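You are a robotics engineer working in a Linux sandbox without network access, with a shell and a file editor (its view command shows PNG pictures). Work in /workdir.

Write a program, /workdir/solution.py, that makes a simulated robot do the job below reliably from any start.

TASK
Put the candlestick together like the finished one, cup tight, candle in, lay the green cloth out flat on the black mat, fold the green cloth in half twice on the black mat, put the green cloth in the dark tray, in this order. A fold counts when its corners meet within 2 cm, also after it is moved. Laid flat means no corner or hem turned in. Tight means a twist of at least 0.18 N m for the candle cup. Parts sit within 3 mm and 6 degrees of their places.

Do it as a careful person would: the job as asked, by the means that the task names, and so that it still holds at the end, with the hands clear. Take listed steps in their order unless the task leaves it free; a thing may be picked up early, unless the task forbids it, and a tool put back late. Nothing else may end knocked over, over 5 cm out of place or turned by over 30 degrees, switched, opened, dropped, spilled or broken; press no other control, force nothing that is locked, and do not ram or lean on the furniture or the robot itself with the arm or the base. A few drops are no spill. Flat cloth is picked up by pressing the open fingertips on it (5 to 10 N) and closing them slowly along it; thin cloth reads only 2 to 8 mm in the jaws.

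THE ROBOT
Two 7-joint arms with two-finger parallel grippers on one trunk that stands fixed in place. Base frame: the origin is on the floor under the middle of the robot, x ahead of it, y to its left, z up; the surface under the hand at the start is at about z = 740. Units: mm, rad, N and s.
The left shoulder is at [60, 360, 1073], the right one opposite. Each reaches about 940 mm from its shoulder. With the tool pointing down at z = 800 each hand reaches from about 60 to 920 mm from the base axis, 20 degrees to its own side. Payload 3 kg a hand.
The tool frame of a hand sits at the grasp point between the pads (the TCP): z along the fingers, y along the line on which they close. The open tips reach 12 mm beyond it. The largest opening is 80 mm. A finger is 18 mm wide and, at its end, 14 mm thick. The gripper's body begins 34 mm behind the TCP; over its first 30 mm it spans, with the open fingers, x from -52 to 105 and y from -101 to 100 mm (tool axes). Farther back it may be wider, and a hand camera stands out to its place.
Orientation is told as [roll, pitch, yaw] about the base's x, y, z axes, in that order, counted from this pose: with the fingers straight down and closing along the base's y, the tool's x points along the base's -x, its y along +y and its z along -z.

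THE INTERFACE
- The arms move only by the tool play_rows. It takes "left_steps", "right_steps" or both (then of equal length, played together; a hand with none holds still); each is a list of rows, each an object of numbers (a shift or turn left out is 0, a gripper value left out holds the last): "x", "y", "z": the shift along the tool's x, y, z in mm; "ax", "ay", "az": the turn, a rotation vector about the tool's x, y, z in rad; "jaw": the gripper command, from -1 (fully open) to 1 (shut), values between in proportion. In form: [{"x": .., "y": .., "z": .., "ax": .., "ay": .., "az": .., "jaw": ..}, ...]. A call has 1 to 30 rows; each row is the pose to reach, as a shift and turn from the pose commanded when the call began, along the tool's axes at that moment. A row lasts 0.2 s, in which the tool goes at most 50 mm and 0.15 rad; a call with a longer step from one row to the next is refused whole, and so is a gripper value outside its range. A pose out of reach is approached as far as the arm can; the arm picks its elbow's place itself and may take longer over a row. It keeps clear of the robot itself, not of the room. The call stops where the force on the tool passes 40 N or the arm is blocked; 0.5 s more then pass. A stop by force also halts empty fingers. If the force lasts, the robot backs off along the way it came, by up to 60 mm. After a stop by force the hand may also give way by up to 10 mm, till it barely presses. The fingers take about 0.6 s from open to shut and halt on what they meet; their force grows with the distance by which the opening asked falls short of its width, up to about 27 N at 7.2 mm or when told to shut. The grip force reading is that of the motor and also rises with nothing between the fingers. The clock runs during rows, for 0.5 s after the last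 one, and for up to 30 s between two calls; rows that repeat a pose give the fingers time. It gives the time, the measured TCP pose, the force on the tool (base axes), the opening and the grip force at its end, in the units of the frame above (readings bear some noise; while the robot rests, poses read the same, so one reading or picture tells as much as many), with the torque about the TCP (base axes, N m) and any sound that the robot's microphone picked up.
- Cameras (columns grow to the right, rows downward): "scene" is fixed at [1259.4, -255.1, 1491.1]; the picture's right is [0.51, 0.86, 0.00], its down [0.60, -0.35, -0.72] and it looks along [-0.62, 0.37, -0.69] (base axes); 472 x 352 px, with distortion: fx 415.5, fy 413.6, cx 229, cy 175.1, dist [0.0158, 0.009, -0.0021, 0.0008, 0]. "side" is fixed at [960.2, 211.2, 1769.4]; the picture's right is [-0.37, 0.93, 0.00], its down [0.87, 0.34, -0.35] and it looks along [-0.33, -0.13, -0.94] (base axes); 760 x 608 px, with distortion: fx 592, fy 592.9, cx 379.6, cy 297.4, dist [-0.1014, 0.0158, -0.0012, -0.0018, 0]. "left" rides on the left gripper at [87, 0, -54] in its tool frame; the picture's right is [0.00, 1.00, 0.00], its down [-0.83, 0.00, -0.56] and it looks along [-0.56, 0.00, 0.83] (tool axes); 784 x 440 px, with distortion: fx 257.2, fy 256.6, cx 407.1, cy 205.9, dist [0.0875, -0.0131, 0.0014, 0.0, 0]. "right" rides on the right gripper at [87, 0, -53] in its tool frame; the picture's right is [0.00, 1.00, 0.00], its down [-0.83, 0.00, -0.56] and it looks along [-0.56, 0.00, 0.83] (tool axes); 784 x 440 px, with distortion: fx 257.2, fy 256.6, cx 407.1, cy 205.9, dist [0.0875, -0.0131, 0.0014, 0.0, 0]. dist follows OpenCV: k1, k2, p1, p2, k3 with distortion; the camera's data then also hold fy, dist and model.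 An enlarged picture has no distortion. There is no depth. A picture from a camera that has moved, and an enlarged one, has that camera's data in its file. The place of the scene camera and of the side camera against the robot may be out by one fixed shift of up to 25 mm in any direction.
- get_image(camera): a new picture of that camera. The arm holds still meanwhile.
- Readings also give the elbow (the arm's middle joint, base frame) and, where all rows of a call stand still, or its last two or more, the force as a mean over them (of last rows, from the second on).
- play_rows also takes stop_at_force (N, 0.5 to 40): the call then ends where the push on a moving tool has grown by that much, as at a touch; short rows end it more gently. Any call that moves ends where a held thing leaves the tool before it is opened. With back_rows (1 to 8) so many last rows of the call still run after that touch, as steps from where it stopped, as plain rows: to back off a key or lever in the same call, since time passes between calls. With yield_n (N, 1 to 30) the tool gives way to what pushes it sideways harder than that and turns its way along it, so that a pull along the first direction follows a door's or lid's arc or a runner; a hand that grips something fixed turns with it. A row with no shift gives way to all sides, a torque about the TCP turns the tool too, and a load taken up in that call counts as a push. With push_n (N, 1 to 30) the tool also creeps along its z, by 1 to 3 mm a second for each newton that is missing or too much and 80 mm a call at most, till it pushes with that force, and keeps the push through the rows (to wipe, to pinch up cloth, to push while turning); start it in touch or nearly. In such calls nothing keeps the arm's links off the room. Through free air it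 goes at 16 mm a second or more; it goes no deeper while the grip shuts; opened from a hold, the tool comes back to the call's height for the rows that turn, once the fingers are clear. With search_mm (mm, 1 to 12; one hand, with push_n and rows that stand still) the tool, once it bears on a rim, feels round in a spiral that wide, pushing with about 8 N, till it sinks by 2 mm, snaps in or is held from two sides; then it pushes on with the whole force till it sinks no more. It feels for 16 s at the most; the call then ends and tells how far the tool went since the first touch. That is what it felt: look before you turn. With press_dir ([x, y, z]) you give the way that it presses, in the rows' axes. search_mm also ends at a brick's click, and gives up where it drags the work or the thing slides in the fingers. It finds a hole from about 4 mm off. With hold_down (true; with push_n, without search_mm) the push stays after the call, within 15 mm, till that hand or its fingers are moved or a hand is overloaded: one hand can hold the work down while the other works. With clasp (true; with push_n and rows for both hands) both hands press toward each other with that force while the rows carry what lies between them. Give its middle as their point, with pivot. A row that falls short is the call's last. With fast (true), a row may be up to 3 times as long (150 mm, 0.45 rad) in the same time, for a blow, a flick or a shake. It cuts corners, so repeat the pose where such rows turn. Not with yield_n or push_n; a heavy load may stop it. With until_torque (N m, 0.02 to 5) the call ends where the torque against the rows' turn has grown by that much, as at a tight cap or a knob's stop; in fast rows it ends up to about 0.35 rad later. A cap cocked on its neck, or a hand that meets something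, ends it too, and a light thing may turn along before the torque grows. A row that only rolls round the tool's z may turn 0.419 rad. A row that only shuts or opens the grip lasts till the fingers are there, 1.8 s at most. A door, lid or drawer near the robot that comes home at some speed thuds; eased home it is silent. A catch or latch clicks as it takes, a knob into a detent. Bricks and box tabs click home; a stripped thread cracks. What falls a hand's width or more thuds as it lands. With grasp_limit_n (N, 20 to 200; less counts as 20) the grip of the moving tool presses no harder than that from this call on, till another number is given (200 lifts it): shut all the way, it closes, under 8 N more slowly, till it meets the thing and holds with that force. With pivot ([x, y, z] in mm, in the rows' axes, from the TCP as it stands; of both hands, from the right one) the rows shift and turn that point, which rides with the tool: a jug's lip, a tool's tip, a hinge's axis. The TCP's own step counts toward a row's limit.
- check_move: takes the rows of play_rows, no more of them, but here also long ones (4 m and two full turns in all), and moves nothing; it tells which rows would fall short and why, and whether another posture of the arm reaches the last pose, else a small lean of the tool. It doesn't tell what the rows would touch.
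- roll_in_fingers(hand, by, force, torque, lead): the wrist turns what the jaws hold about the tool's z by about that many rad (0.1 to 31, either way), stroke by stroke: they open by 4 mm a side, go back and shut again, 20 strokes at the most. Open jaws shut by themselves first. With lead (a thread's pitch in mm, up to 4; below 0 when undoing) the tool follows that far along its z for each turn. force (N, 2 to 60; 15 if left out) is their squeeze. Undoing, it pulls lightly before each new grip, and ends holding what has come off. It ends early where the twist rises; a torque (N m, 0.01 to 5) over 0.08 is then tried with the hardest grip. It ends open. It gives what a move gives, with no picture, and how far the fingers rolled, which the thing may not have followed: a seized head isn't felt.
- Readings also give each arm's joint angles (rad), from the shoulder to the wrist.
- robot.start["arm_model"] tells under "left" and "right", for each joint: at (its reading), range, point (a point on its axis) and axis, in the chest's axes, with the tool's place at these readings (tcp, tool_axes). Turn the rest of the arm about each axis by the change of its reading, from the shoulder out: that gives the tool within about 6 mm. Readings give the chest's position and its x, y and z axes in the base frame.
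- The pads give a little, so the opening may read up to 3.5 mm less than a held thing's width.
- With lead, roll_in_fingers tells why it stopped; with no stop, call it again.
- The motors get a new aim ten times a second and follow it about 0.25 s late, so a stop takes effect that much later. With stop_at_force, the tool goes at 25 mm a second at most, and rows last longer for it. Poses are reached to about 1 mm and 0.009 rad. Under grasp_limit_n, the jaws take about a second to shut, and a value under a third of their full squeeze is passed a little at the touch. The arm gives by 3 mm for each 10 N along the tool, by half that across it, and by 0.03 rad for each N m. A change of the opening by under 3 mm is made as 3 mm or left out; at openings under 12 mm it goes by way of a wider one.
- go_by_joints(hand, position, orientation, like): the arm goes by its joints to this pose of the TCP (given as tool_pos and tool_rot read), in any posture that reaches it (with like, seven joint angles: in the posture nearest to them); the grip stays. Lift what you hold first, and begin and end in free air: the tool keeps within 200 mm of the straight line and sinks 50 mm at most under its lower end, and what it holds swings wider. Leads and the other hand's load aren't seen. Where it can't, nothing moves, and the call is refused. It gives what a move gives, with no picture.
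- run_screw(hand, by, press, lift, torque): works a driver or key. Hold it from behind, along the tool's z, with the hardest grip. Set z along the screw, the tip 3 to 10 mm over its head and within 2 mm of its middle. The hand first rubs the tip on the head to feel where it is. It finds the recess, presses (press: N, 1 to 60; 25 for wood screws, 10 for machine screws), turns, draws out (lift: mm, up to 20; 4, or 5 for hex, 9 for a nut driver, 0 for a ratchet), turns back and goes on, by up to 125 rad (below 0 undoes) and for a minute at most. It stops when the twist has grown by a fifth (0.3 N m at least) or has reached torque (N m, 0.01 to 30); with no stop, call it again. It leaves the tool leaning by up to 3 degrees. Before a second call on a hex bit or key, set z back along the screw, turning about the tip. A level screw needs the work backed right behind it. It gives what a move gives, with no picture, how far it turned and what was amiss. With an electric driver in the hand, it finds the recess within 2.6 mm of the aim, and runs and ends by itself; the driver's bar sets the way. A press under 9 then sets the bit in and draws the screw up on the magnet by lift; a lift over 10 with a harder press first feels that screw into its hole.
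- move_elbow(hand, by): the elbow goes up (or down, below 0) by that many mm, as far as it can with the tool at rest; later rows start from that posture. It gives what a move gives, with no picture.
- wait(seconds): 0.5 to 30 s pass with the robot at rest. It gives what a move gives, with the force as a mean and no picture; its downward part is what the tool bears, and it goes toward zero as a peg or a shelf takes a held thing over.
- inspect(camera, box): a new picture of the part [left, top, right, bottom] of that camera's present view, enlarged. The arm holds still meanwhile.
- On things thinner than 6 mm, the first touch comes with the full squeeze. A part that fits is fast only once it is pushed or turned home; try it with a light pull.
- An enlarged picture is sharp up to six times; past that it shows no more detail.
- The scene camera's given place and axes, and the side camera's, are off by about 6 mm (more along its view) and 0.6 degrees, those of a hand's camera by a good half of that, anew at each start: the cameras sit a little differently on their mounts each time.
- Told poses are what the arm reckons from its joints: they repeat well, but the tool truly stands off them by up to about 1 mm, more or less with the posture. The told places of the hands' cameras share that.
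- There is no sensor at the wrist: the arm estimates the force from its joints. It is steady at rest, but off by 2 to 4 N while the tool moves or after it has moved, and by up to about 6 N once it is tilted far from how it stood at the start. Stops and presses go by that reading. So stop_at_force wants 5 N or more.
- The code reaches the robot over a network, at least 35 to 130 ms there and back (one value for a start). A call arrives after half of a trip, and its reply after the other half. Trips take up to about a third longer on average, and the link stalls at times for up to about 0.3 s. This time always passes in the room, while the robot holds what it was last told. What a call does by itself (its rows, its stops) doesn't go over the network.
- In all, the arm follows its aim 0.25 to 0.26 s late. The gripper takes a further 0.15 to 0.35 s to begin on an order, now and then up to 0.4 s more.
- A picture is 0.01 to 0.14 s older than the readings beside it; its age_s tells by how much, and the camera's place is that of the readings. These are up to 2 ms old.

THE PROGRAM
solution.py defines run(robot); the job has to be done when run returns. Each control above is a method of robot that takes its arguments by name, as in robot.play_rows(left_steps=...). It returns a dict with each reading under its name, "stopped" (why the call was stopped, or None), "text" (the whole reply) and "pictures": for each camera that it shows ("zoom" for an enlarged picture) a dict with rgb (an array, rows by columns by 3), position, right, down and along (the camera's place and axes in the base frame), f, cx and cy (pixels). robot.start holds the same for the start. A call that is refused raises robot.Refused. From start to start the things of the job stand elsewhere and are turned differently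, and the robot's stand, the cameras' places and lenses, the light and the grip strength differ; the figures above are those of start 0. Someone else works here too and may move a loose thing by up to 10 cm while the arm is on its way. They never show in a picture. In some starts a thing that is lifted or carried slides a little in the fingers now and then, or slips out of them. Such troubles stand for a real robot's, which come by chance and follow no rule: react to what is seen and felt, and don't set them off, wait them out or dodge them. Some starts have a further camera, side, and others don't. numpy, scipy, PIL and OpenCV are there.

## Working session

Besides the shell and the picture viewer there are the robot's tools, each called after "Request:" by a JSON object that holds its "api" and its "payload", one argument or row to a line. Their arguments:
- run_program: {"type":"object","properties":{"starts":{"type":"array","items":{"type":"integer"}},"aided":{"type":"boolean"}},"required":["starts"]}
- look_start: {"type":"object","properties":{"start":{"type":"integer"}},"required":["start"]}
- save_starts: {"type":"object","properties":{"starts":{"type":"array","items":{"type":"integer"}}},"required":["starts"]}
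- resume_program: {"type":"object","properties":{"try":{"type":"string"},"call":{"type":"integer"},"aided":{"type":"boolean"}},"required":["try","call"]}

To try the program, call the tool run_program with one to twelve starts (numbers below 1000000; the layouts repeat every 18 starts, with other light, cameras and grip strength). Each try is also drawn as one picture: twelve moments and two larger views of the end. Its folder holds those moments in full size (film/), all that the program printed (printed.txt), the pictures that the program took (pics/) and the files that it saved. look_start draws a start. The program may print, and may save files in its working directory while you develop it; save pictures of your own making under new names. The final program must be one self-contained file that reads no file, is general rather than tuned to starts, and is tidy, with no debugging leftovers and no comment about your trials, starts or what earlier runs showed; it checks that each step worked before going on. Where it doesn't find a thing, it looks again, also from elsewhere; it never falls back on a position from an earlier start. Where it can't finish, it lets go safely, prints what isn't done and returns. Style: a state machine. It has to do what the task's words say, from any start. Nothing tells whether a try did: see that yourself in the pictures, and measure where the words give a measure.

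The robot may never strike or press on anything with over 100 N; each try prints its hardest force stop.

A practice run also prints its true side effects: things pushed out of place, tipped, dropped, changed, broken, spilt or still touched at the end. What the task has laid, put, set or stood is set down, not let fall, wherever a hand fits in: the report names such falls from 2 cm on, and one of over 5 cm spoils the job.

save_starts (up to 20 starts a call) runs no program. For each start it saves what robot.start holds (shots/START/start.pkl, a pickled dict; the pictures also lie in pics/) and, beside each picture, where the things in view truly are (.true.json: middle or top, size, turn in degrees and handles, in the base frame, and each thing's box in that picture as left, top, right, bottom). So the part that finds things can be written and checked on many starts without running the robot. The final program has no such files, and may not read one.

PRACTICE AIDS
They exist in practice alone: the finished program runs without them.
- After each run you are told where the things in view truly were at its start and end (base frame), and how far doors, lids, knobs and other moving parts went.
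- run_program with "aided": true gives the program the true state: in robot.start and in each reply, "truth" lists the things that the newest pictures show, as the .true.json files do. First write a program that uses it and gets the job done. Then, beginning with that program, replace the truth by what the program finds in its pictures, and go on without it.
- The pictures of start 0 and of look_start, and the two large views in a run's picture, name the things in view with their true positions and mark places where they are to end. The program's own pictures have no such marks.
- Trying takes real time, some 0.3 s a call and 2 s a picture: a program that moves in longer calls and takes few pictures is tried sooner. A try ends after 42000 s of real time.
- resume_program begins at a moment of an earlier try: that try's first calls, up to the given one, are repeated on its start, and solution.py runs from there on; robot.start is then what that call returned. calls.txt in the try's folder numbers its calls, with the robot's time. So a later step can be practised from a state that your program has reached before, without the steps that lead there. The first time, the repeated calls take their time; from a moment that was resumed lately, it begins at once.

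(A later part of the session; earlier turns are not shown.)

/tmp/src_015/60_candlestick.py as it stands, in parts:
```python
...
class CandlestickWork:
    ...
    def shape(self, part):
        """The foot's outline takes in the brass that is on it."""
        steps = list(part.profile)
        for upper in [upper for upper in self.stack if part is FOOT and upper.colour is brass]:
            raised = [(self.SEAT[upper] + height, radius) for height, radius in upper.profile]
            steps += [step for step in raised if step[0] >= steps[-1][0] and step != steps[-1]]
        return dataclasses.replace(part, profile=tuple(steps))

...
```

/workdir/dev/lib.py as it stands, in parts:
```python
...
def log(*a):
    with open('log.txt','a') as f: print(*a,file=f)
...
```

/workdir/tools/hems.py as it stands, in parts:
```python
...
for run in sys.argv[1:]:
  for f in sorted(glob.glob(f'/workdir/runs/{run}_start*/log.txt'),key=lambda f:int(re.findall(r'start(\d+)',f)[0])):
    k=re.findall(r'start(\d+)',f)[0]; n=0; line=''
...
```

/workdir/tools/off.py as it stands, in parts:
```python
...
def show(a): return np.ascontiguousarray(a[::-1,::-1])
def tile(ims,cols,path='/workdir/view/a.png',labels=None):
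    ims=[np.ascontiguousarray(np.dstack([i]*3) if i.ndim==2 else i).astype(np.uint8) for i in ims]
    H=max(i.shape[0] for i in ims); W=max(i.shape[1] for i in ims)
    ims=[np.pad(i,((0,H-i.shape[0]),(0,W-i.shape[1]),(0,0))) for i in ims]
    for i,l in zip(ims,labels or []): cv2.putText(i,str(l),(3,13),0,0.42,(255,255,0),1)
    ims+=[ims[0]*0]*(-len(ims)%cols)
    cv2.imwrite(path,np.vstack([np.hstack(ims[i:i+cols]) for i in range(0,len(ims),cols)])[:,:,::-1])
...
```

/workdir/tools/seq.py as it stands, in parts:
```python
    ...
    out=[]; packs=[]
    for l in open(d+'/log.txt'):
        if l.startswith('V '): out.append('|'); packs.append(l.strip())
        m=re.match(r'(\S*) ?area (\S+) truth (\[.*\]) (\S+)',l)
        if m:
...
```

Request:
{"api": "run_program", "payload": {
  "starts": [0,1,2,3,4,5,6,7,8,9,10,11],
  "aided": true
}}

```text
start 0: the program ran to its end; ended at 675 s after 307 calls; force stops 0; side effects: none; picture: runs/016_start0/film.png
truly, at the start (base frame, mm): candlestick foot middle [786.0, -171.0, 810.0], turned -88.0 degrees; brass ball middle [637.0, -140.0, 753.0], turned -65.0 degrees; brass stem middle [710.0, -231.0, 765.0], turned -103.0 degrees; brass collar middle [877.0, -162.0, 748.0], turned -92.0 degrees; drip pan middle [631.0, -229.0, 748.0], turned -99.0 degrees; red candle middle [869.0, -250.0, 790.0], turned -60.0 degrees; candle cup middle [701.0, -284.0, 758.0], turned 167.0 degrees; green cloth middle [759.0, 109.0, 764.0], its own corners [[753.0, 122.0, 743.0], [726.0, 14.0, 744.0], [723.0, 123.0, 762.0], [767.0, 234.0, 743.0]], 20% lying open; black mat top [760.0, 90.0, 742.0], turned -90.0 degrees; dark tray top [755.0, 400.0, 745.0], turned -90.0 degrees; mallet rest middle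 [700.0, -382.0, 768.0], turned -90.0 degrees; mallet rest middle [700.0, -438.0, 768.0], turned -90.0 degrees; gong post middle [850.0, -382.0, 857.0], turned -90.0 degrees; red crest middle [772.0, -410.0, 771.0], turned -90.0 degrees; gong post middle [850.0, -438.0, 857.0], turned -90.0 degrees; drilled parts block middle [775.0, -410.0, 751.0], turned -90.0 degrees
truly, at the end (base frame, mm): candlestick foot middle [613.0, -346.0, 810.0], turned -86.0 degrees; brass ball middle [637.0, -140.0, 753.0], turned -65.0 degrees; brass stem middle [710.0, -231.0, 765.0], turned -103.0 degrees; brass collar middle [877.0, -162.0, 748.0], turned -92.0 degrees; drip pan middle [631.0, -229.0, 748.0], turned -99.0 degrees; red candle middle [869.0, -250.0, 790.0], turned -60.0 degrees; candle cup middle [701.0, -284.0, 758.0], turned 167.0 degrees; green cloth middle [803.0, 123.0, 748.0], its own corners [[756.0, 163.0, 749.0], [877.0, -39.0, 743.0], [631.0, 60.0, 743.0], [773.0, 258.0, 753.0]], 60% lying open; black mat top [760.0, 90.0, 742.0], turned -90.0 degrees; dark tray top [755.0, 400.0, 745.0], turned -90.0 degrees; finished candlestick middle [1055.0, -40.0, 863.0], turned -90.0 degrees; dark tray middle [755.0, 400.0, 752.0], turned -90.0 degrees; gong post middle [850.0, -382.0, 857.0], turned -90.0 degrees; gong post middle [850.0, -438.0, 857.0], turned -90.0 degrees

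start 1: the program ran to its end; ended at 797 s after 476 calls; force stops 0; side effects: none; picture: runs/016_start1/film.png
truly, at the start (base frame, mm): candlestick foot middle [778.0, -172.0, 810.0], turned -103.0 degrees; brass ball middle [650.0, -143.0, 753.0], turned -101.0 degrees; brass stem middle [687.0, -214.0, 765.0], turned -78.0 degrees; brass collar middle [905.0, -156.0, 748.0], turned -72.0 degrees; drip pan middle [618.0, -211.0, 748.0], turned -103.0 degrees; red candle middle [770.0, -260.0, 790.0], turned -84.0 degrees; candle cup middle [784.0, -311.0, 758.0], turned -156.0 degrees; green cloth middle [759.0, 109.0, 764.0], its own corners [[753.0, 122.0, 743.0], [726.0, 15.0, 744.0], [723.0, 123.0, 762.0], [767.0, 234.0, 743.0]], 20% lying open; black mat top [760.0, 90.0, 742.0], turned -90.0 degrees; dark tray top [755.0, 400.0, 745.0], turned -90.0 degrees; mallet rest middle [700.0, -382.0, 768.0], turned -90.0 degrees; gong post middle [850.0, -382.0, 857.0], turned -90.0 degrees; mallet rest middle [700.0, -438.0, 768.0], turned -90.0 degrees; red crest middle [772.0, -410.0, 771.0], turned -90.0 degrees; gong post middle [850.0, -438.0, 857.0], turned -90.0 degrees; drilled parts block middle [775.0, -410.0, 751.0], turned -90.0 degrees
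truly, at the end (base frame, mm): candlestick foot middle [612.0, -345.0, 810.0], turned -103.0 degrees; brass ball middle [650.0, -143.0, 753.0], turned -101.0 degrees; brass stem middle [687.0, -214.0, 765.0], turned -78.0 degrees; brass collar middle [905.0, -156.0, 748.0], turned -72.0 degrees; drip pan middle [618.0, -211.0, 748.0], turned -103.0 degrees; red candle middle [770.0, -260.0, 790.0], turned -84.0 degrees; candle cup middle [784.0, -311.0, 758.0], turned -156.0 degrees; green cloth middle [719.0, 100.0, 748.0], its own corners [[669.0, -38.0, 749.0], [647.0, -16.0, 743.0], [611.0, 149.0, 743.0], [695.0, 175.0, 743.0]], 43% lying open; black mat top [760.0, 90.0, 742.0], turned -90.0 degrees; dark tray top [755.0, 400.0, 745.0], turned -90.0 degrees; mallet rest middle [700.0, -382.0, 768.0], turned -90.0 degrees; mallet rest middle [700.0, -438.0, 768.0], turned -90.0 degrees; red crest middle [772.0, -410.0, 771.0], turned -90.0 degrees; gong post middle [850.0, -382.0, 857.0], turned -90.0 degrees; gong post middle [850.0, -438.0, 857.0], turned -90.0 degrees; drilled parts block middle [775.0, -410.0, 751.0], turned -90.0 degrees

start 2: the program ran to its end; ended at 726 s after 338 calls; force stops 0; side effects: none; picture: runs/016_start2/film.png
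truly, at the start (base frame, mm): candlestick foot middle [761.0, -153.0, 810.0], turned -91.0 degrees; brass ball middle [630.0, -135.0, 753.0], turned -76.0 degrees; brass stem middle [751.0, -245.0, 765.0], turned -60.0 degrees; brass collar middle [903.0, -138.0, 748.0], turned -90.0 degrees; drip pan middle [645.0, -265.0, 748.0], turned -109.0 degrees; red candle middle [841.0, -257.0, 790.0], turned -95.0 degrees; candle cup middle [920.0, -277.0, 758.0], turned -178.0 degrees; green cloth middle [759.0, 109.0, 764.0], its own corners [[753.0, 122.0, 743.0], [726.0, 14.0, 744.0], [723.0, 123.0, 762.0], [767.0, 234.0, 743.0]], 20% lying open; black mat top [760.0, 90.0, 742.0], turned -90.0 degrees; dark tray top [755.0, 400.0, 745.0], turned -90.0 degrees; gong post middle [850.0, -382.0, 857.0], turned -90.0 degrees; mallet rest middle [700.0, -382.0, 768.0], turned -90.0 degrees; gong post middle [850.0, -438.0, 857.0], turned -90.0 degrees; dark tray middle [755.0, 400.0, 752.0], turned -90.0 degrees; red crest middle [772.0, -410.0, 771.0], turned -90.0 degrees; mallet rest middle [700.0, -438.0, 768.0], turned -90.0 degrees
truly, at the end (base frame, mm): candlestick foot middle [613.0, -345.0, 810.0], turned -90.0 degrees; brass ball middle [630.0, -135.0, 753.0], turned -76.0 degrees; brass stem middle [751.0, -245.0, 765.0], turned -60.0 degrees; brass collar middle [903.0, -138.0, 748.0], turned -90.0 degrees; drip pan middle [645.0, -265.0, 748.0], turned -109.0 degrees; red candle middle [841.0, -257.0, 790.0], turned -95.0 degrees; candle cup middle [920.0, -277.0, 758.0], turned -178.0 degrees; green cloth middle [777.0, 89.0, 745.0], its own corners [[846.0, -101.0, 741.0], [594.0, 42.0, 743.0], [735.0, 281.0, 741.0], [797.0, 134.0, 764.0]],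 78% lying open; black mat top [760.0, 90.0, 742.0], turned -90.0 degrees; dark tray top [755.0, 400.0, 745.0], turned -90.0 degrees; finished candlestick middle [1055.0, -40.0, 863.0], turned -90.0 degrees; dark tray middle [755.0, 400.0, 752.0], turned -90.0 degrees; gong post middle [850.0, -382.0, 857.0], turned -90.0 degrees

start 3: the program ran to its end; ended at 665 s after 312 calls; force stops 3, the hardest at 40 N; side effects: none; picture: runs/016_start3/film.png
truly, at the start (base frame, mm): candlestick foot middle [750.0, -54.0, 810.0], turned -89.0 degrees; brass ball middle [649.0, -52.0, 753.0], turned -109.0 degrees; brass stem middle [724.0, -203.0, 765.0], turned -60.0 degrees; brass collar middle [846.0, -50.0, 748.0], turned -106.0 degrees; drip pan middle [632.0, -159.0, 748.0], turned -112.0 degrees; red candle middle [894.0, -57.0, 790.0], turned -68.0 degrees; candle cup middle [754.0, -148.0, 758.0], turned -166.0 degrees; green cloth middle [759.0, 209.0, 764.0], its own corners [[753.0, 222.0, 743.0], [726.0, 114.0, 744.0], [723.0, 223.0, 762.0], [767.0, 334.0, 743.0]], 20% lying open; black mat top [760.0, 190.0, 742.0], turned -90.0 degrees; dark tray top [755.0, 500.0, 745.0], turned -90.0 degrees; gong post middle [850.0, -282.0, 857.0], turned -90.0 degrees; mallet rest middle [700.0, -282.0, 768.0], turned -90.0 degrees; gong post middle [850.0, -338.0, 857.0], turned -90.0 degrees; red crest middle [772.0, -310.0, 771.0], turned -90.0 degrees; mallet rest middle [700.0, -338.0, 768.0], turned -90.0 degrees; dark tray middle [755.0, 500.0, 752.0], turned -90.0 degrees
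truly, at the end (base frame, mm): candlestick foot middle [611.0, -247.0, 810.0], turned -89.0 degrees; brass ball middle [649.0, -52.0, 753.0], turned -109.0 degrees; brass stem middle [724.0, -203.0, 765.0], turned -60.0 degrees; brass collar middle [846.0, -50.0, 748.0], turned -106.0 degrees; drip pan middle [632.0, -159.0, 748.0], turned -112.0 degrees; red candle middle [894.0, -57.0, 790.0], turned -68.0 degrees; candle cup middle [754.0, -148.0, 758.0], turned -166.0 degrees; green cloth middle [732.0, 179.0, 744.0], its own corners [[859.0, 29.0, 758.0], [859.0, 314.0, 764.0], [592.0, 331.0, 745.0], [589.0, 37.0, 743.0]], 96% lying open; black mat top [760.0, 190.0, 742.0], turned -90.0 degrees; dark tray top [755.0, 500.0, 745.0], turned -90.0 degrees; finished candlestick middle [1055.0, 60.0, 863.0], turned -90.0 degrees; dark tray middle [755.0, 500.0, 752.0], turned -90.0 degrees; gong post middle [850.0, -282.0, 857.0], turned -90.0 degrees; gong post middle [850.0, -338.0, 857.0], turned -90.0 degrees

start 4: the program ran to its end; ended at 670 s after 304 calls; force stops 0; side effects: none; picture: runs/016_start4/film.png
truly, at the start (base frame, mm): candlestick foot middle [802.0, -175.0, 810.0], turned -93.0 degrees; brass ball middle [597.0, -134.0, 753.0], turned -108.0 degrees; brass stem middle [730.0, -310.0, 765.0], turned -113.0 degrees; brass collar middle [882.0, -125.0, 748.0], turned -80.0 degrees; drip pan middle [675.0, -161.0, 748.0], turned -59.0 degrees; red candle middle [907.0, -193.0, 790.0], turned -119.0 degrees; candle cup middle [805.0, -271.0, 758.0], turned -169.0 degrees; green cloth middle [759.0, 109.0, 764.0], its own corners [[753.0, 122.0, 743.0], [726.0, 14.0, 744.0], [723.0, 123.0, 762.0], [767.0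, 234.0, 743.0]], 20% lying open; black mat top [760.0, 90.0, 742.0], turned -90.0 degrees; dark tray top [755.0, 400.0, 745.0], turned -90.0 degrees; dark tray middle [755.0, 400.0, 752.0], turned -90.0 degrees; mallet rest middle [700.0, -382.0, 768.0], turned -90.0 degrees; mallet rest middle [700.0, -438.0, 768.0], turned -90.0 degrees; gong post middle [850.0, -382.0, 857.0], turned -90.0 degrees; red crest middle [772.0, -410.0, 771.0], turned -90.0 degrees; gong post middle [850.0, -438.0, 857.0], turned -90.0 degrees
truly, at the end (base frame, mm): candlestick foot middle [613.0, -345.0, 810.0], turned -94.0 degrees; brass ball middle [597.0, -134.0, 753.0], turned -108.0 degrees; brass stem middle [730.0, -310.0, 765.0], turned -113.0 degrees; brass collar middle [882.0, -125.0, 748.0], turned -80.0 degrees; drip pan middle [675.0, -161.0, 748.0], turned -59.0 degrees; red candle middle [907.0, -193.0, 790.0], turned -119.0 degrees; candle cup middle [805.0, -271.0, 758.0], turned -169.0 degrees; green cloth middle [731.0, 94.0, 745.0], its own corners [[574.0, 95.0, 747.0], [586.0, 2.0, 758.0], [864.0, -13.0, 759.0], [867.0, 54.0, 743.0]], 62% lying open; black mat top [760.0, 90.0, 742.0], turned -90.0 degrees; dark tray top [755.0, 400.0, 745.0], turned -90.0 degrees; finished candlestick middle [1055.0, -40.0, 863.0], turned -90.0 degrees; dark tray middle [755.0, 400.0, 752.0], turned -90.0 degrees; gong post middle [850.0, -382.0, 857.0], turned -90.0 degrees

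start 5: the program ran to its end; ended at 759 s after 353 calls; force stops 0; side effects: none; picture: runs/016_start5/film.png
truly, at the start (base frame, mm): candlestick foot middle [792.0, -161.0, 810.0], turned -88.0 degrees; brass ball middle [597.0, -129.0, 753.0], turned -91.0 degrees; brass stem middle [744.0, -265.0, 765.0], turned -63.0 degrees; brass collar middle [886.0, -165.0, 748.0], turned -97.0 degrees; drip pan middle [641.0, -238.0, 748.0], turned -123.0 degrees; red candle middle [935.0, -218.0, 790.0], turned -104.0 degrees; candle cup middle [819.0, -266.0, 758.0], turned -153.0 degrees; green cloth middle [759.0, 109.0, 764.0], its own corners [[753.0, 122.0, 743.0], [726.0, 14.0, 744.0], [723.0, 123.0, 762.0], [767.0, 234.0, 743.0]], 20% lying open; black mat top [760.0, 90.0, 742.0], turned -90.0 degrees; dark tray top [755.0, 400.0, 745.0], turned -90.0 degrees; mallet rest middle [700.0, -382.0, 768.0], turned -90.0 degrees; gong post middle [850.0, -382.0, 857.0], turned -90.0 degrees; mallet rest middle [700.0, -438.0, 768.0], turned -90.0 degrees; red crest middle [772.0, -410.0, 771.0], turned -90.0 degrees; gong post middle [850.0, -438.0, 857.0], turned -90.0 degrees; drilled parts block middle [775.0, -410.0, 751.0], turned -90.0 degrees
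truly, at the end (base frame, mm): candlestick foot middle [612.0, -345.0, 810.0], turned -88.0 degrees; brass ball middle [597.0, -129.0, 753.0], turned -91.0 degrees; brass stem middle [744.0, -265.0, 765.0], turned -63.0 degrees; brass collar middle [886.0, -165.0, 748.0], turned -97.0 degrees; drip pan middle [641.0, -238.0, 748.0], turned -123.0 degrees; red candle middle [935.0, -218.0, 790.0], turned -104.0 degrees; candle cup middle [819.0, -266.0, 758.0], turned -153.0 degrees; green cloth middle [762.0, 383.0, 750.0], its own corners [[705.0, 300.0, 749.0], [705.0, 302.0, 762.0], [671.0, 335.0, 747.0], [704.0, 315.0, 747.0]], 29% lying open; black mat top [760.0, 90.0, 742.0], turned -90.0 degrees; dark tray top [755.0, 400.0, 745.0], turned -90.0 degrees; dark tray middle [755.0, 400.0, 752.0], turned -90.0 degrees; mallet rest middle [700.0, -382.0, 768.0], turned -90.0 degrees; folded blue t-shirt middle [728.0, 657.0, 771.0], turned -89.0 degrees; mallet rest middle [700.0, -438.0, 768.0], turned -90.0 degrees; folded blue t-shirt middle [727.0, 660.0, 750.0], turned -91.0 degrees; red crest middle [772.0, -410.0, 771.0], turned -90.0 degrees

start 6: the program ran to its end; ended at 722 s after 328 calls; force stops 0; side effects: none; picture: runs/016_start6/film.png
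truly, at the start (base frame, mm): candlestick foot middle [776.0, -167.0, 810.0], turned -98.0 degrees; brass ball middle [605.0, -139.0, 753.0], turned -121.0 degrees; brass stem middle [718.0, -300.0, 765.0], turned -96.0 degrees; brass collar middle [921.0, -166.0, 748.0], turned -104.0 degrees; drip pan middle [635.0, -209.0, 748.0], turned -96.0 degrees; red candle middle [770.0, -255.0, 790.0], turned -113.0 degrees; candle cup middle [700.0, -254.0, 758.0], turned -177.0 degrees; green cloth middle [759.0, 109.0, 764.0], its own corners [[753.0, 122.0, 743.0], [726.0, 14.0, 744.0], [723.0, 123.0, 762.0], [767.0, 234.0, 743.0]], 20% lying open; black mat top [760.0, 90.0, 742.0], turned -90.0 degrees; dark tray top [755.0, 400.0, 745.0], turned -90.0 degrees; mallet rest middle [700.0, -382.0, 768.0], turned -90.0 degrees; mallet rest middle [700.0, -438.0, 768.0], turned -90.0 degrees; red crest middle [772.0, -410.0, 771.0], turned -90.0 degrees; gong post middle [850.0, -382.0, 857.0], turned -90.0 degrees; drilled parts block middle [775.0, -410.0, 751.0], turned -90.0 degrees; gong post middle [850.0, -438.0, 857.0], turned -90.0 degrees
truly, at the end (base frame, mm): candlestick foot middle [803.0, -186.0, 810.0], turned -118.0 degrees; brass ball middle [605.0, -139.0, 753.0], turned -121.0 degrees; brass stem middle [718.0, -300.0, 765.0], turned -96.0 degrees; brass collar middle [921.0, -166.0, 748.0], turned -104.0 degrees; drip pan middle [635.0, -209.0, 748.0], turned -96.0 degrees; red candle middle [770.0, -255.0, 790.0], turned -113.0 degrees; candle cup middle [700.0, -254.0, 758.0], turned -177.0 degrees; green cloth middle [683.0, 138.0, 747.0], its own corners [[642.0, 232.0, 755.0], [639.0, 208.0, 765.0], [608.0, 202.0, 749.0], [611.0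, 203.0, 743.0]], 28% lying open; black mat top [760.0, 90.0, 742.0], turned -90.0 degrees; dark tray top [755.0, 400.0, 745.0], turned -90.0 degrees; mallet rest middle [700.0, -382.0, 768.0], turned -90.0 degrees; mallet rest middle [700.0, -438.0, 768.0], turned -90.0 degrees; red crest middle [772.0, -410.0, 771.0], turned -90.0 degrees; gong post middle [850.0, -382.0, 857.0], turned -90.0 degrees; gong post middle [850.0, -438.0, 857.0], turned -90.0 degrees; drilled parts block middle [775.0, -410.0, 751.0], turned -90.0 degrees

start 7: the program ran to its end; ended at 683 s after 313 calls; force stops 0; side effects: none; picture: runs/016_start7/film.png
truly, at the start (base frame, mm): candlestick foot middle [788.0, -171.0, 810.0], turned -104.0 degrees; brass ball middle [604.0, -146.0, 753.0], turned -73.0 degrees; brass stem middle [658.0, -173.0, 765.0], turned -86.0 degrees; brass collar middle [881.0, -145.0, 748.0], turned -109.0 degrees; drip pan middle [611.0, -259.0, 748.0], turned -108.0 degrees; red candle middle [929.0, -175.0, 790.0], turned -50.0 degrees; candle cup middle [768.0, -292.0, 758.0], turned -173.0 degrees; green cloth middle [759.0, 109.0, 764.0], its own corners [[753.0, 122.0, 743.0], [726.0, 14.0, 744.0], [723.0, 123.0, 762.0], [767.0, 234.0, 743.0]], 20% lying open; black mat top [760.0, 90.0, 742.0], turned -90.0 degrees; dark tray top [755.0, 400.0, 745.0], turned -90.0 degrees; mallet rest middle [700.0, -382.0, 768.0], turned -90.0 degrees; gong post middle [850.0, -382.0, 857.0], turned -90.0 degrees; mallet rest middle [700.0, -438.0, 768.0], turned -90.0 degrees; red crest middle [772.0, -410.0, 771.0], turned -90.0 degrees; gong post middle [850.0, -438.0, 857.0], turned -90.0 degrees; drilled parts block middle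 [775.0, -410.0, 751.0], turned -90.0 degrees
truly, at the end (base frame, mm): candlestick foot middle [611.0, -345.0, 810.0], turned -102.0 degrees; brass ball middle [604.0, -146.0, 753.0], turned -73.0 degrees; brass stem middle [658.0, -173.0, 765.0], turned -86.0 degrees; brass collar middle [881.0, -145.0, 748.0], turned -109.0 degrees; drip pan middle [611.0, -259.0, 748.0], turned -108.0 degrees; red candle middle [929.0, -175.0, 790.0], turned -50.0 degrees; candle cup middle [768.0, -292.0, 758.0], turned -173.0 degrees; green cloth middle [758.0, 76.0, 745.0], its own corners [[847.0, 223.0, 745.0], [615.0, 218.0, 743.0], [617.0, -60.0, 760.0], [860.0, -23.0, 746.0]], 89% lying open; black mat top [760.0, 90.0, 742.0], turned -90.0 degrees; dark tray top [755.0, 400.0, 745.0], turned -90.0 degrees; dark tray middle [755.0, 400.0, 752.0], turned -90.0 degrees

start 8: the program ran to its end; ended at 684 s after 316 calls; force stops 0; side effects: none; picture: runs/016_start8/film.png
truly, at the start (base frame, mm): candlestick foot middle [783.0, -178.0, 810.0], turned -88.0 degrees; brass ball middle [670.0, -135.0, 753.0], turned -76.0 degrees; brass stem middle [682.0, -235.0, 765.0], turned -89.0 degrees; brass collar middle [867.0, -145.0, 748.0], turned -85.0 degrees; drip pan middle [607.0, -235.0, 748.0], turned -105.0 degrees; red candle middle [861.0, -258.0, 790.0], turned -101.0 degrees; candle cup middle [692.0, -297.0, 758.0], turned -163.0 degrees; green cloth middle [759.0, 109.0, 764.0], its own corners [[753.0, 122.0, 743.0], [726.0, 14.0, 744.0], [723.0, 123.0, 762.0], [767.0, 234.0, 743.0]], 20% lying open; black mat top [760.0, 90.0, 742.0], turned -90.0 degrees; dark tray top [755.0, 400.0, 745.0], turned -90.0 degrees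; mallet rest middle [700.0, -382.0, 768.0], turned -90.0 degrees; gong post middle [850.0, -382.0, 857.0], turned -90.0 degrees; mallet rest middle [700.0, -438.0, 768.0], turned -90.0 degrees; gong post middle [850.0, -438.0, 857.0], turned -90.0 degrees; red crest middle [772.0, -410.0, 771.0], turned -90.0 degrees; dark tray middle [755.0, 400.0, 752.0], turned -90.0 degrees
truly, at the end (base frame, mm): candlestick foot middle [746.0, -218.0, 810.0], turned -89.0 degrees; brass ball middle [665.0, -139.0, 753.0], turned -72.0 degrees; brass stem middle [682.0, -235.0, 765.0], turned -89.0 degrees; brass collar middle [867.0, -145.0, 748.0], turned -85.0 degrees; drip pan middle [607.0, -235.0, 748.0], turned -105.0 degrees; red candle middle [861.0, -258.0, 790.0], turned -101.0 degrees; candle cup middle [692.0, -297.0, 758.0], turned -163.0 degrees; green cloth middle [756.0, 82.0, 744.0], its own corners [[619.0, -69.0, 746.0], [892.0, -44.0, 768.0], [890.0, 234.0, 743.0], [608.0, 215.0, 750.0]], 97% lying open; black mat top [760.0, 90.0, 742.0], turned -90.0 degrees; dark tray top [755.0, 400.0, 745.0], turned -90.0 degrees; dark tray middle [755.0, 400.0, 752.0], turned -90.0 degrees

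start 9: the program ran to its end; ended at 739 s after 337 calls; force stops 0; side effects: none; picture: runs/016_start9/film.png
truly, at the start (base frame, mm): candlestick foot middle [794.0, -161.0, 810.0], turned -96.0 degrees; brass ball middle [637.0, -141.0, 753.0], turned -94.0 degrees; brass stem middle [701.0, -277.0, 765.0], turned -103.0 degrees; brass collar middle [916.0, -132.0, 748.0], turned -125.0 degrees; drip pan middle [655.0, -218.0, 748.0], turned -83.0 degrees; red candle middle [854.0, -245.0, 790.0], turned -60.0 degrees; candle cup middle [791.0, -249.0, 758.0], turned 146.0 degrees; green cloth middle [759.0, 109.0, 764.0], its own corners [[753.0, 122.0, 743.0], [726.0, 14.0, 744.0], [723.0, 123.0, 762.0], [767.0, 234.0, 743.0]], 20% lying open; black mat top [760.0, 90.0, 742.0], turned -90.0 degrees; dark tray top [755.0, 400.0, 745.0], turned -90.0 degrees; mallet rest middle [700.0, -382.0, 768.0], turned -90.0 degrees; mallet rest middle [700.0, -438.0, 768.0], turned -90.0 degrees; gong post middle [850.0, -382.0, 857.0], turned -90.0 degrees; red crest middle [772.0, -410.0, 771.0], turned -90.0 degrees; gong post middle [850.0, -438.0, 857.0], turned -90.0 degrees; drilled parts block middle [775.0, -410.0, 751.0], turned -90.0 degrees
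truly, at the end (base frame, mm): candlestick foot middle [612.0, -346.0, 810.0], turned -98.0 degrees; brass ball middle [637.0, -141.0, 753.0], turned -94.0 degrees; brass stem middle [701.0, -277.0, 765.0], turned -103.0 degrees; brass collar middle [916.0, -132.0, 748.0], turned -125.0 degrees; drip pan middle [655.0, -218.0, 748.0], turned -83.0 degrees; red candle middle [854.0, -245.0, 790.0], turned -60.0 degrees; candle cup middle [791.0, -249.0, 758.0], turned 146.0 degrees; green cloth middle [736.0, 75.0, 744.0], its own corners [[591.0, -76.0, 746.0], [595.0, 211.0, 749.0], [880.0, 221.0, 743.0], [878.0, -63.0, 752.0]], 98% lying open; black mat top [760.0, 90.0, 742.0], turned -90.0 degrees; dark tray top [755.0, 400.0, 745.0], turned -90.0 degrees; finished candlestick middle [1055.0, -40.0, 863.0], turned -90.0 degrees; dark tray middle [755.0, 400.0, 752.0], turned -90.0 degrees; gong post middle [850.0, -382.0, 857.0], turned -90.0 degrees; gong post middle [850.0, -438.0, 857.0], turned -90.0 degrees

start 10: the program ran to its end; ended at 731 s after 349 calls; force stops 0; side effects: none; picture: runs/016_start10/film.png
truly, at the start (base frame, mm): candlestick foot middle [795.0, -171.0, 810.0], turned -98.0 degrees; brass ball middle [695.0, -153.0, 753.0], turned -121.0 degrees; brass stem middle [716.0, -269.0, 765.0], turned -54.0 degrees; brass collar middle [907.0, -149.0, 748.0], turned -98.0 degrees; drip pan middle [631.0, -262.0, 748.0], turned -104.0 degrees; red candle middle [909.0, -249.0, 790.0], turned -89.0 degrees; candle cup middle [810.0, -291.0, 758.0], turned 163.0 degrees; green cloth middle [759.0, 109.0, 764.0], its own corners [[753.0, 122.0, 743.0], [726.0, 15.0, 744.0], [723.0, 123.0, 762.0], [767.0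, 234.0, 743.0]], 20% lying open; black mat top [760.0, 90.0, 742.0], turned -90.0 degrees; dark tray top [755.0, 400.0, 745.0], turned -90.0 degrees; brass finial middle [655.0, -815.0, 759.0], turned 180.0 degrees; gong beam middle [686.0, -625.0, 749.0], turned -90.0 degrees; dark tray middle [755.0, 400.0, 752.0], turned -90.0 degrees
truly, at the end (base frame, mm): candlestick foot middle [611.0, -346.0, 810.0], turned -98.0 degrees; brass ball middle [695.0, -153.0, 753.0], turned -121.0 degrees; brass stem middle [716.0, -269.0, 765.0], turned -54.0 degrees; brass collar middle [907.0, -149.0, 748.0], turned -98.0 degrees; drip pan middle [631.0, -262.0, 748.0], turned -104.0 degrees; red candle middle [909.0, -249.0, 790.0], turned -89.0 degrees; candle cup middle [810.0, -291.0, 758.0], turned 163.0 degrees; green cloth middle [759.0, 175.0, 747.0], its own corners [[687.0, 118.0, 765.0], [691.0, 105.0, 743.0], [725.0, 76.0, 743.0], [709.0, 104.0, 750.0]], 29% lying open; black mat top [760.0, 90.0, 742.0], turned -90.0 degrees; dark tray top [755.0, 400.0, 745.0], turned -90.0 degrees; mallet rest middle [700.0, -382.0, 768.0], turned -90.0 degrees; mallet rest middle [700.0, -438.0, 768.0], turned -90.0 degrees; red crest middle [772.0, -410.0, 771.0], turned -90.0 degrees; gong post middle [850.0, -382.0, 857.0], turned -90.0 degrees; gong post middle [850.0, -438.0, 857.0], turned -90.0 degrees; drilled parts block middle [775.0, -410.0, 751.0], turned -90.0 degrees

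start 11: the program ran to its end; ended at 710 s after 325 calls; force stops 0; side effects: none; picture: runs/016_start11/film.png
truly, at the start (base frame, mm): candlestick foot middle [790.0, -166.0, 810.0], turned -101.0 degrees; brass ball middle [588.0, -130.0, 753.0], turned -102.0 degrees; brass stem middle [677.0, -268.0, 765.0], turned -57.0 degrees; brass collar middle [921.0, -164.0, 748.0], turned -98.0 degrees; drip pan middle [601.0, -223.0, 748.0], turned -75.0 degrees; red candle middle [821.0, -280.0, 790.0], turned -84.0 degrees; candle cup middle [684.0, -201.0, 758.0], turned -141.0 degrees; green cloth middle [759.0, 109.0, 764.0], its own corners [[753.0, 122.0, 743.0], [726.0, 14.0, 744.0], [723.0, 123.0, 762.0], [767.0, 234.0, 743.0]], 20% lying open; black mat top [760.0, 90.0, 742.0], turned -90.0 degrees; dark tray top [755.0, 400.0, 745.0], turned -90.0 degrees; brass finial middle [655.0, -815.0, 759.0], turned 180.0 degrees; brass finial middle [655.0, -880.0, 759.0], turned 180.0 degrees; gong beam middle [686.0, -625.0, 749.0], turned -90.0 degrees; mallet stand middle [745.0, -850.0, 752.0], turned -90.0 degrees; small mallet middle [745.0, -850.0, 764.0], turned -90.0 degrees; dark tray middle [755.0, 400.0, 752.0], turned -90.0 degrees
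truly, at the end (base frame, mm): candlestick foot middle [612.0, -345.0, 810.0], turned -101.0 degrees; brass ball middle [588.0, -130.0, 753.0], turned -102.0 degrees; brass stem middle [677.0, -268.0, 765.0], turned -57.0 degrees; brass collar middle [921.0, -164.0, 748.0], turned -98.0 degrees; drip pan middle [601.0, -223.0, 748.0], turned -75.0 degrees; red candle middle [821.0, -280.0, 790.0], turned -84.0 degrees; candle cup middle [684.0, -201.0, 758.0], turned -141.0 degrees; green cloth middle [848.0, 79.0, 751.0], its own corners [[823.0, 162.0, 744.0], [750.0, 181.0, 761.0], [867.0, -57.0, 743.0], [895.0, -55.0, 746.0]], 41% lying open; black mat top [760.0, 90.0, 742.0], turned -90.0 degrees; dark tray top [755.0, 401.0, 745.0], turned -90.0 degrees; finished candlestick middle [1055.0, -40.0, 863.0], turned -90.0 degrees; dark tray middle [755.0, 401.0, 752.0], turned -90.0 degrees; gong post middle [850.0, -382.0, 857.0], turned -90.0 degrees; gong post middle [850.0, -438.0, 857.0], turned -90.0 degrees
```

```bash
cd /workdir; python tools/seq.py 016; cat /tmp/dry_stick.out | tail -7 | cut -c1-200
```

```text
0 :20 trai:34 away:67 towa:98 | agai:35 away:50 away:43 trai:26 away:43 trai:33 away:63 towa:95 | agai:30
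      V drag 55.0
      F1 [ 5. -2.  1.] [ 5. -1. -4.] 5#150.8 302.6 -0.0 0.974 top 756.0
      fold_s D161 x[ 46 -52 -70 76] y[-90 10 23 58] z[2 4 1 1] 6#170.7 261.2 0.5 0.688 top 778.0
      V pin 50.0
      F1 [  8. -14.   7.] [ -7. -22.   0.] 15#150.3 311.6 -0.04 0.941 top 756.0
      fold_s D165 x[-23 75 -8 -44] y[ -5 -78 65 19] z[28 1 1 10] 16#141.3 253.8 0.39 0.736 top 786.0
1 :20 trai:29 away:47 away:80 away:99 towa:97 away:96 !close setb:97 | !close setb:41 !close setb:42 !close setb:42 !close setb:43 !close setb:43 !close setb:43 !close setb:42 !close setb:42 !close setb:43 !close setb:43 !close setb:43 !close setb:42 !close setb:43 !close setb:43 !close setb:43 !close setb:43 !close setb:43 !close setb:43 !close setb:43 !close setb:43 !close setb:43 !close setb:43 !close
      V pin 55.0
      F1 [ 32. -25.   6.] [-74. -11.   0.] 9#174.4 285.4 0.17 0.723 top 773.0
2 :20 trai:34 towa:72 away:99 towa:97 | agai:26 away:41 away:45 trai:32 away:80 away:98 towa:96 away:95 | agai:37
      V regrip 55.0
      F1 [  5.  -1. -13.] [ 11. -16.  20.] 6#151.7 300.5 -0.0 0.977 top 768.0
      fold_s D58 x[-13 -9 -4 25] y[-10 -13 -7 31] z[17 1 1 3] 7#157.5 156.1 -0.02 0.949 top 764.0
      V edge 50.0
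      F1 [-11. -36. -19.] [-22. -14.  -7.] 16#159.6 312.2 -0.01 0.911 top 766.0
      fold_s D225 x[-99 30 25 44] y[-106 -16  82  41] z[ 6 1 1 24] 17#292.7 164.8 0.53 0.679 top 772.0
3 :20 trai:37 towa:33 !were setb:31 trai:29 away:40 away:63 towa:97 | agai:35 trai:37 away:42 away:48 away:74 towa:96
      V edge 55.0
      F1 [27. -9.  2.] [  1. -12.  -2.] 9#159.4 312.4 0.18 0.909 top 757.0
      fold_s D200 x[-56 46 40 -29] y[-102  70  60 -28] z[ 5 1 5 -1] 10#243.1 195.8 -0.02 0.65 top 772.0
4 :20 trai:31 away:87 towa:97 | agai:36 away:72 away:95 towa:94 away:98 | agai:29 away:58 away:39 trai:35
      V drag 50.0
      F1 [17. -3.  7.] [  7. -10.  -8.] 5#150.  305.8 0.13 0.96 top 762.0
      fold_s D169 x[ 59 -45 -68 55] y[-96  8 16 72] z[7 2 1 1] 6#192.3 234.6 -0.15 0.686 top 777.0
      V pin 55.0
      F1 [  5. -14.   0.] [-17.  -9.  -6.] 12#151.1 307.1 -0.18 0.952 top 759.0
      fold_s D176 x[ 64 40 -50 -55] y[-100  74  14  10] z[1 1 6 1] 13#163.  246.4 -0.03 0.641 top 782.0
5 :20 trai:35 away:74 towa:94 away:97 | !of setb:27 trai:27 trai:35 away:57 towa:97 | agai:35 away:68 towa:98 |
      V pin 50.0
      F1 [ 0. -1.  5.] [  5. -16.  23.] 6#152.7 300.  -0.0 0.972 top 766.0
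      fold_s D36 x[-17  1  3 12] y[ 2 -12 -12 22] z[5 5 2 1] 7#154.3 166.1 0.07 0.928 top 770.0
      stow D32 x[-13  3  6  5] y[ 9 -10 -16 16] z[13 10 6 6] 8#162. 160. 0.0 0.903 top 774.0
      V regrip 55.0
      F1 [ 5. -4. -4.] [ 5. -5.  0.] 14#152.6 301.5 0.01 0.964 top 755.0
      fold_s D183 x[-66 -50 76 39] y[ 23  7 -92 62] z[ 5 13 4 1] 15#185.7 236.7 -0.1 0.701 top 775.0
      V edge 50.0
      F1 [-4. -6.  5.] [-3. -7.  0.] 19#153.2 303.2 -0.01 0.96 top 758.0
      fold_s D39 x[ -5 -15  0 19] y[ -8 -12 16  5] z[ 1 10 5 3] 20#170.7 154.7 0.11 0.894 top 769.0
6 :20 trai:34 away:50 towa:99 away:99 towa:97 away:99 | agai:35 away:55 away:50 trai:37 away:48 away:86 towa:95 |
      V regrip 50.0
      F1 [  2. -11.  -8.] [ 2. -4. -1.] 8#149.7 305.  -0.01 0.965 top 756.0
      fold_s D153 x[ 51 -51 -60 59] y[-91 15 15 62] z[ 1 11 2 1] 9#185.1 241.3 -0.07 0.687 top 778.0
      V edge 55.0
      F1 [ -1. -15. -21.] [ 4. -3.  1.] 17#152. 302. 0.0 0.979 top 764.0
      fold_s D46 x[ 17 14 -17 -14] y[21 -3 -9 -8] z[13 23 7 1] 18#166.3 171.8 -0.09 0.856 top 770.0
7 :20 trai:33 away:49 trai:38 away:42 away:51 trai:33 away:66 away:82 towa:97 | agai:28 trai:37 towa:55 away:53
      V edge 50.0
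      F1 [ 5. -7. -1.] [ 28. -40.  11.] 11#152. 303. 0.0 0.976 top 761.0
      fold_s D124 x[ 16 18 -74 42] y[ 48 42 -34 -56] z[ 1  3 -25  3] 12#237.7 142.6 0.14 0.718 top 775.0
8 :20 trai:37 towa:71 away:98 towa:98 | trai:24 trai:22 trai:31 away:36 away:62 away:52 !close setb:51 away:77
      V drag 55.0
      F1 [  2.  -4. -11.] [ 1. -6.  2.] 6#151.5 302.1 0.01 0.981 top 756.0
      fold_s D27 x[-10  4  2  5] y[11 -8 -7 4] z[17 4 2 1] 7#162.6 160.7 -0.11 0.917 top 765.0
      stow D36 x[-12  7  2  2] y[ 21 -7 -10 -4] z[22 13 11 8] 8#162.5 162.7 0.09 0.894 top 769.0
9 :20 trai:31 away:55 away:75 trai:32 away:97 towa:97 away:98 | agai:23 trai:33 away:54 away:32 towa:96 away:99 towa:98
      V pin 55.0
      F1 [-2. -1. 15.] [ 17. -15.  29.] 9#150.9 302.7 0.0 0.977 top 772.0
      fold_s D109 x[ -5  8 -31 28] y[ 54  6 -8 -50] z[ 1 4 21 3] 10#133.2 202.7 0.22 0.768 top 790.0
10 :20 trai:34 towa:72 away:99 towa:98 | agai:30 away:73 towa:97 | agai:29 trai:33 away:55 away:60 towa:96 away:98 |
      V regrip 55.0
      F1 [-4. -3.  6.] [ -7. -11.   1.] 6#151.9 305.  0.01 0.971 top 756.0
      fold_s D84 x[-43  6 28 10] y[ 26 -18 -19 11] z[7 1 1 1] 7#190.7 179.5 -0.17 0.786 top 774.0
      V edge 50.0
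      F1 [ 3. -2. -6.] [ 1. -5. 14.] 11#153. 300. 0.0 0.972 top 760.0
      fold_s D103 x[-25 -22 27 19] y[-12  1 57 -46] z[ 3 15 5 1] 12#188. 194. 0.0 0.714 top 786.0
      V drag 55.0
      F1 [19. -1. 16.] [ -2. -10.  -1.] 19#151.7 309.1 0.12 0.958 top 759.0
      fold_s D61 x[-16 -12 22  6] y[ 17  4 -25  3] z[23 1 1 8] 20#167.1 182.6 0.22 0.832 top 765.0
11 :20 trai:36 away:49 away:86 towa:97 | agai:31 away:28 trai:26 trai:30 away:55 towa:96 away:96 away:99 | agai:29
      V edge 55.0
      F1 [  4. -10.  -1.] [ 8. -6. -1.] 6#151.5 303.3 0.01 0.954 top 755.0
      fold_s D102 x[-14 12 20 -18] y[-15 15 47 -48] z[4 1 8 1] 7#191.  179.2 0.22 0.797 top 776.0
      V drag 50.0
      F1 [-12. -12.  -9.] [-18.  -3.  -3.] 16#152.5 305.  -0.11 0.956 top 757.0
      fold_s D88 x[-34 -6  9 32] y[ 30 36 -37 -28] z[2 9 6 8] 17#159.8 208.5 -0.06 0.78 top 784.0
SETBACK the collar slipped out of the fingers
   dropped askew collar 0.20053582681691418
25 True sim 436 calls 279 cpu 46 site [ 605. -390.] [0, 28, 54, 104, 120, 131, 146] {'table': 6}
{'cup': np.float64(1.5), 'collar': np.float64(1.6)} SETBACK the collar slipped out of the fingers
   dropped askew collar 0.200001460426071
SETBACK the cup slipped out of the fingers
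26 True sim 434 calls 280 cpu 49 site [ 604.9 -390.1] [0, 28, 54, 104, 120, 131, 146] {'table': 6, 'cup': 8}
```

```bash
cd /workdir; cat > tools/sel.py <<'EOF'
# montage of top pictures whose label matches: sel.py run regex width cols [crop]
import sys,glob,re,cv2,numpy as np
run,rx,w,cols=sys.argv[1],sys.argv[2],int(sys.argv[3]),int(sys.argv[4]); crop=int(sys.argv[5]) if len(sys.argv)>5 else 0
ims=[]
for d in sorted(glob.glob(f'/workdir/runs/{run}_start*'),key=lambda d:int(d.split('start')[-1])):
    n=0; V=''
    for l in open(d+'/log.txt'):
        if l.startswith('V '): V=l[2:].strip()
        m=re.match(r'(\S*) ?area (\S+) truth',l)
        if m:
            n+=1
            if re.search(rx,m[1]+' '+m[2]):
                im=cv2.imread(f'{d}/top_{n:02d}.png'); im=im[crop:im.shape[0]-crop,crop:im.shape[1]-crop]; im=cv2.resize(im,(w,w),interpolation=cv2.INTER_AREA)
                cv2.putText(im,f"{d.split('start')[-1]}/{n} {V}",(3,w-6),0,0.5,(0,255,255),1); ims.append(im)
ims+=[ims[0]*0]*(-len(ims)%cols)
cv2.imwrite('/workdir/view/a.png',np.vstack([np.hstack(ims[i:i+cols]) for i in range(0,len(ims),cols)]))
EOF
python tools/sel.py 016 'fold_s|stow' 260 7 60
```

```text
(no output)
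```

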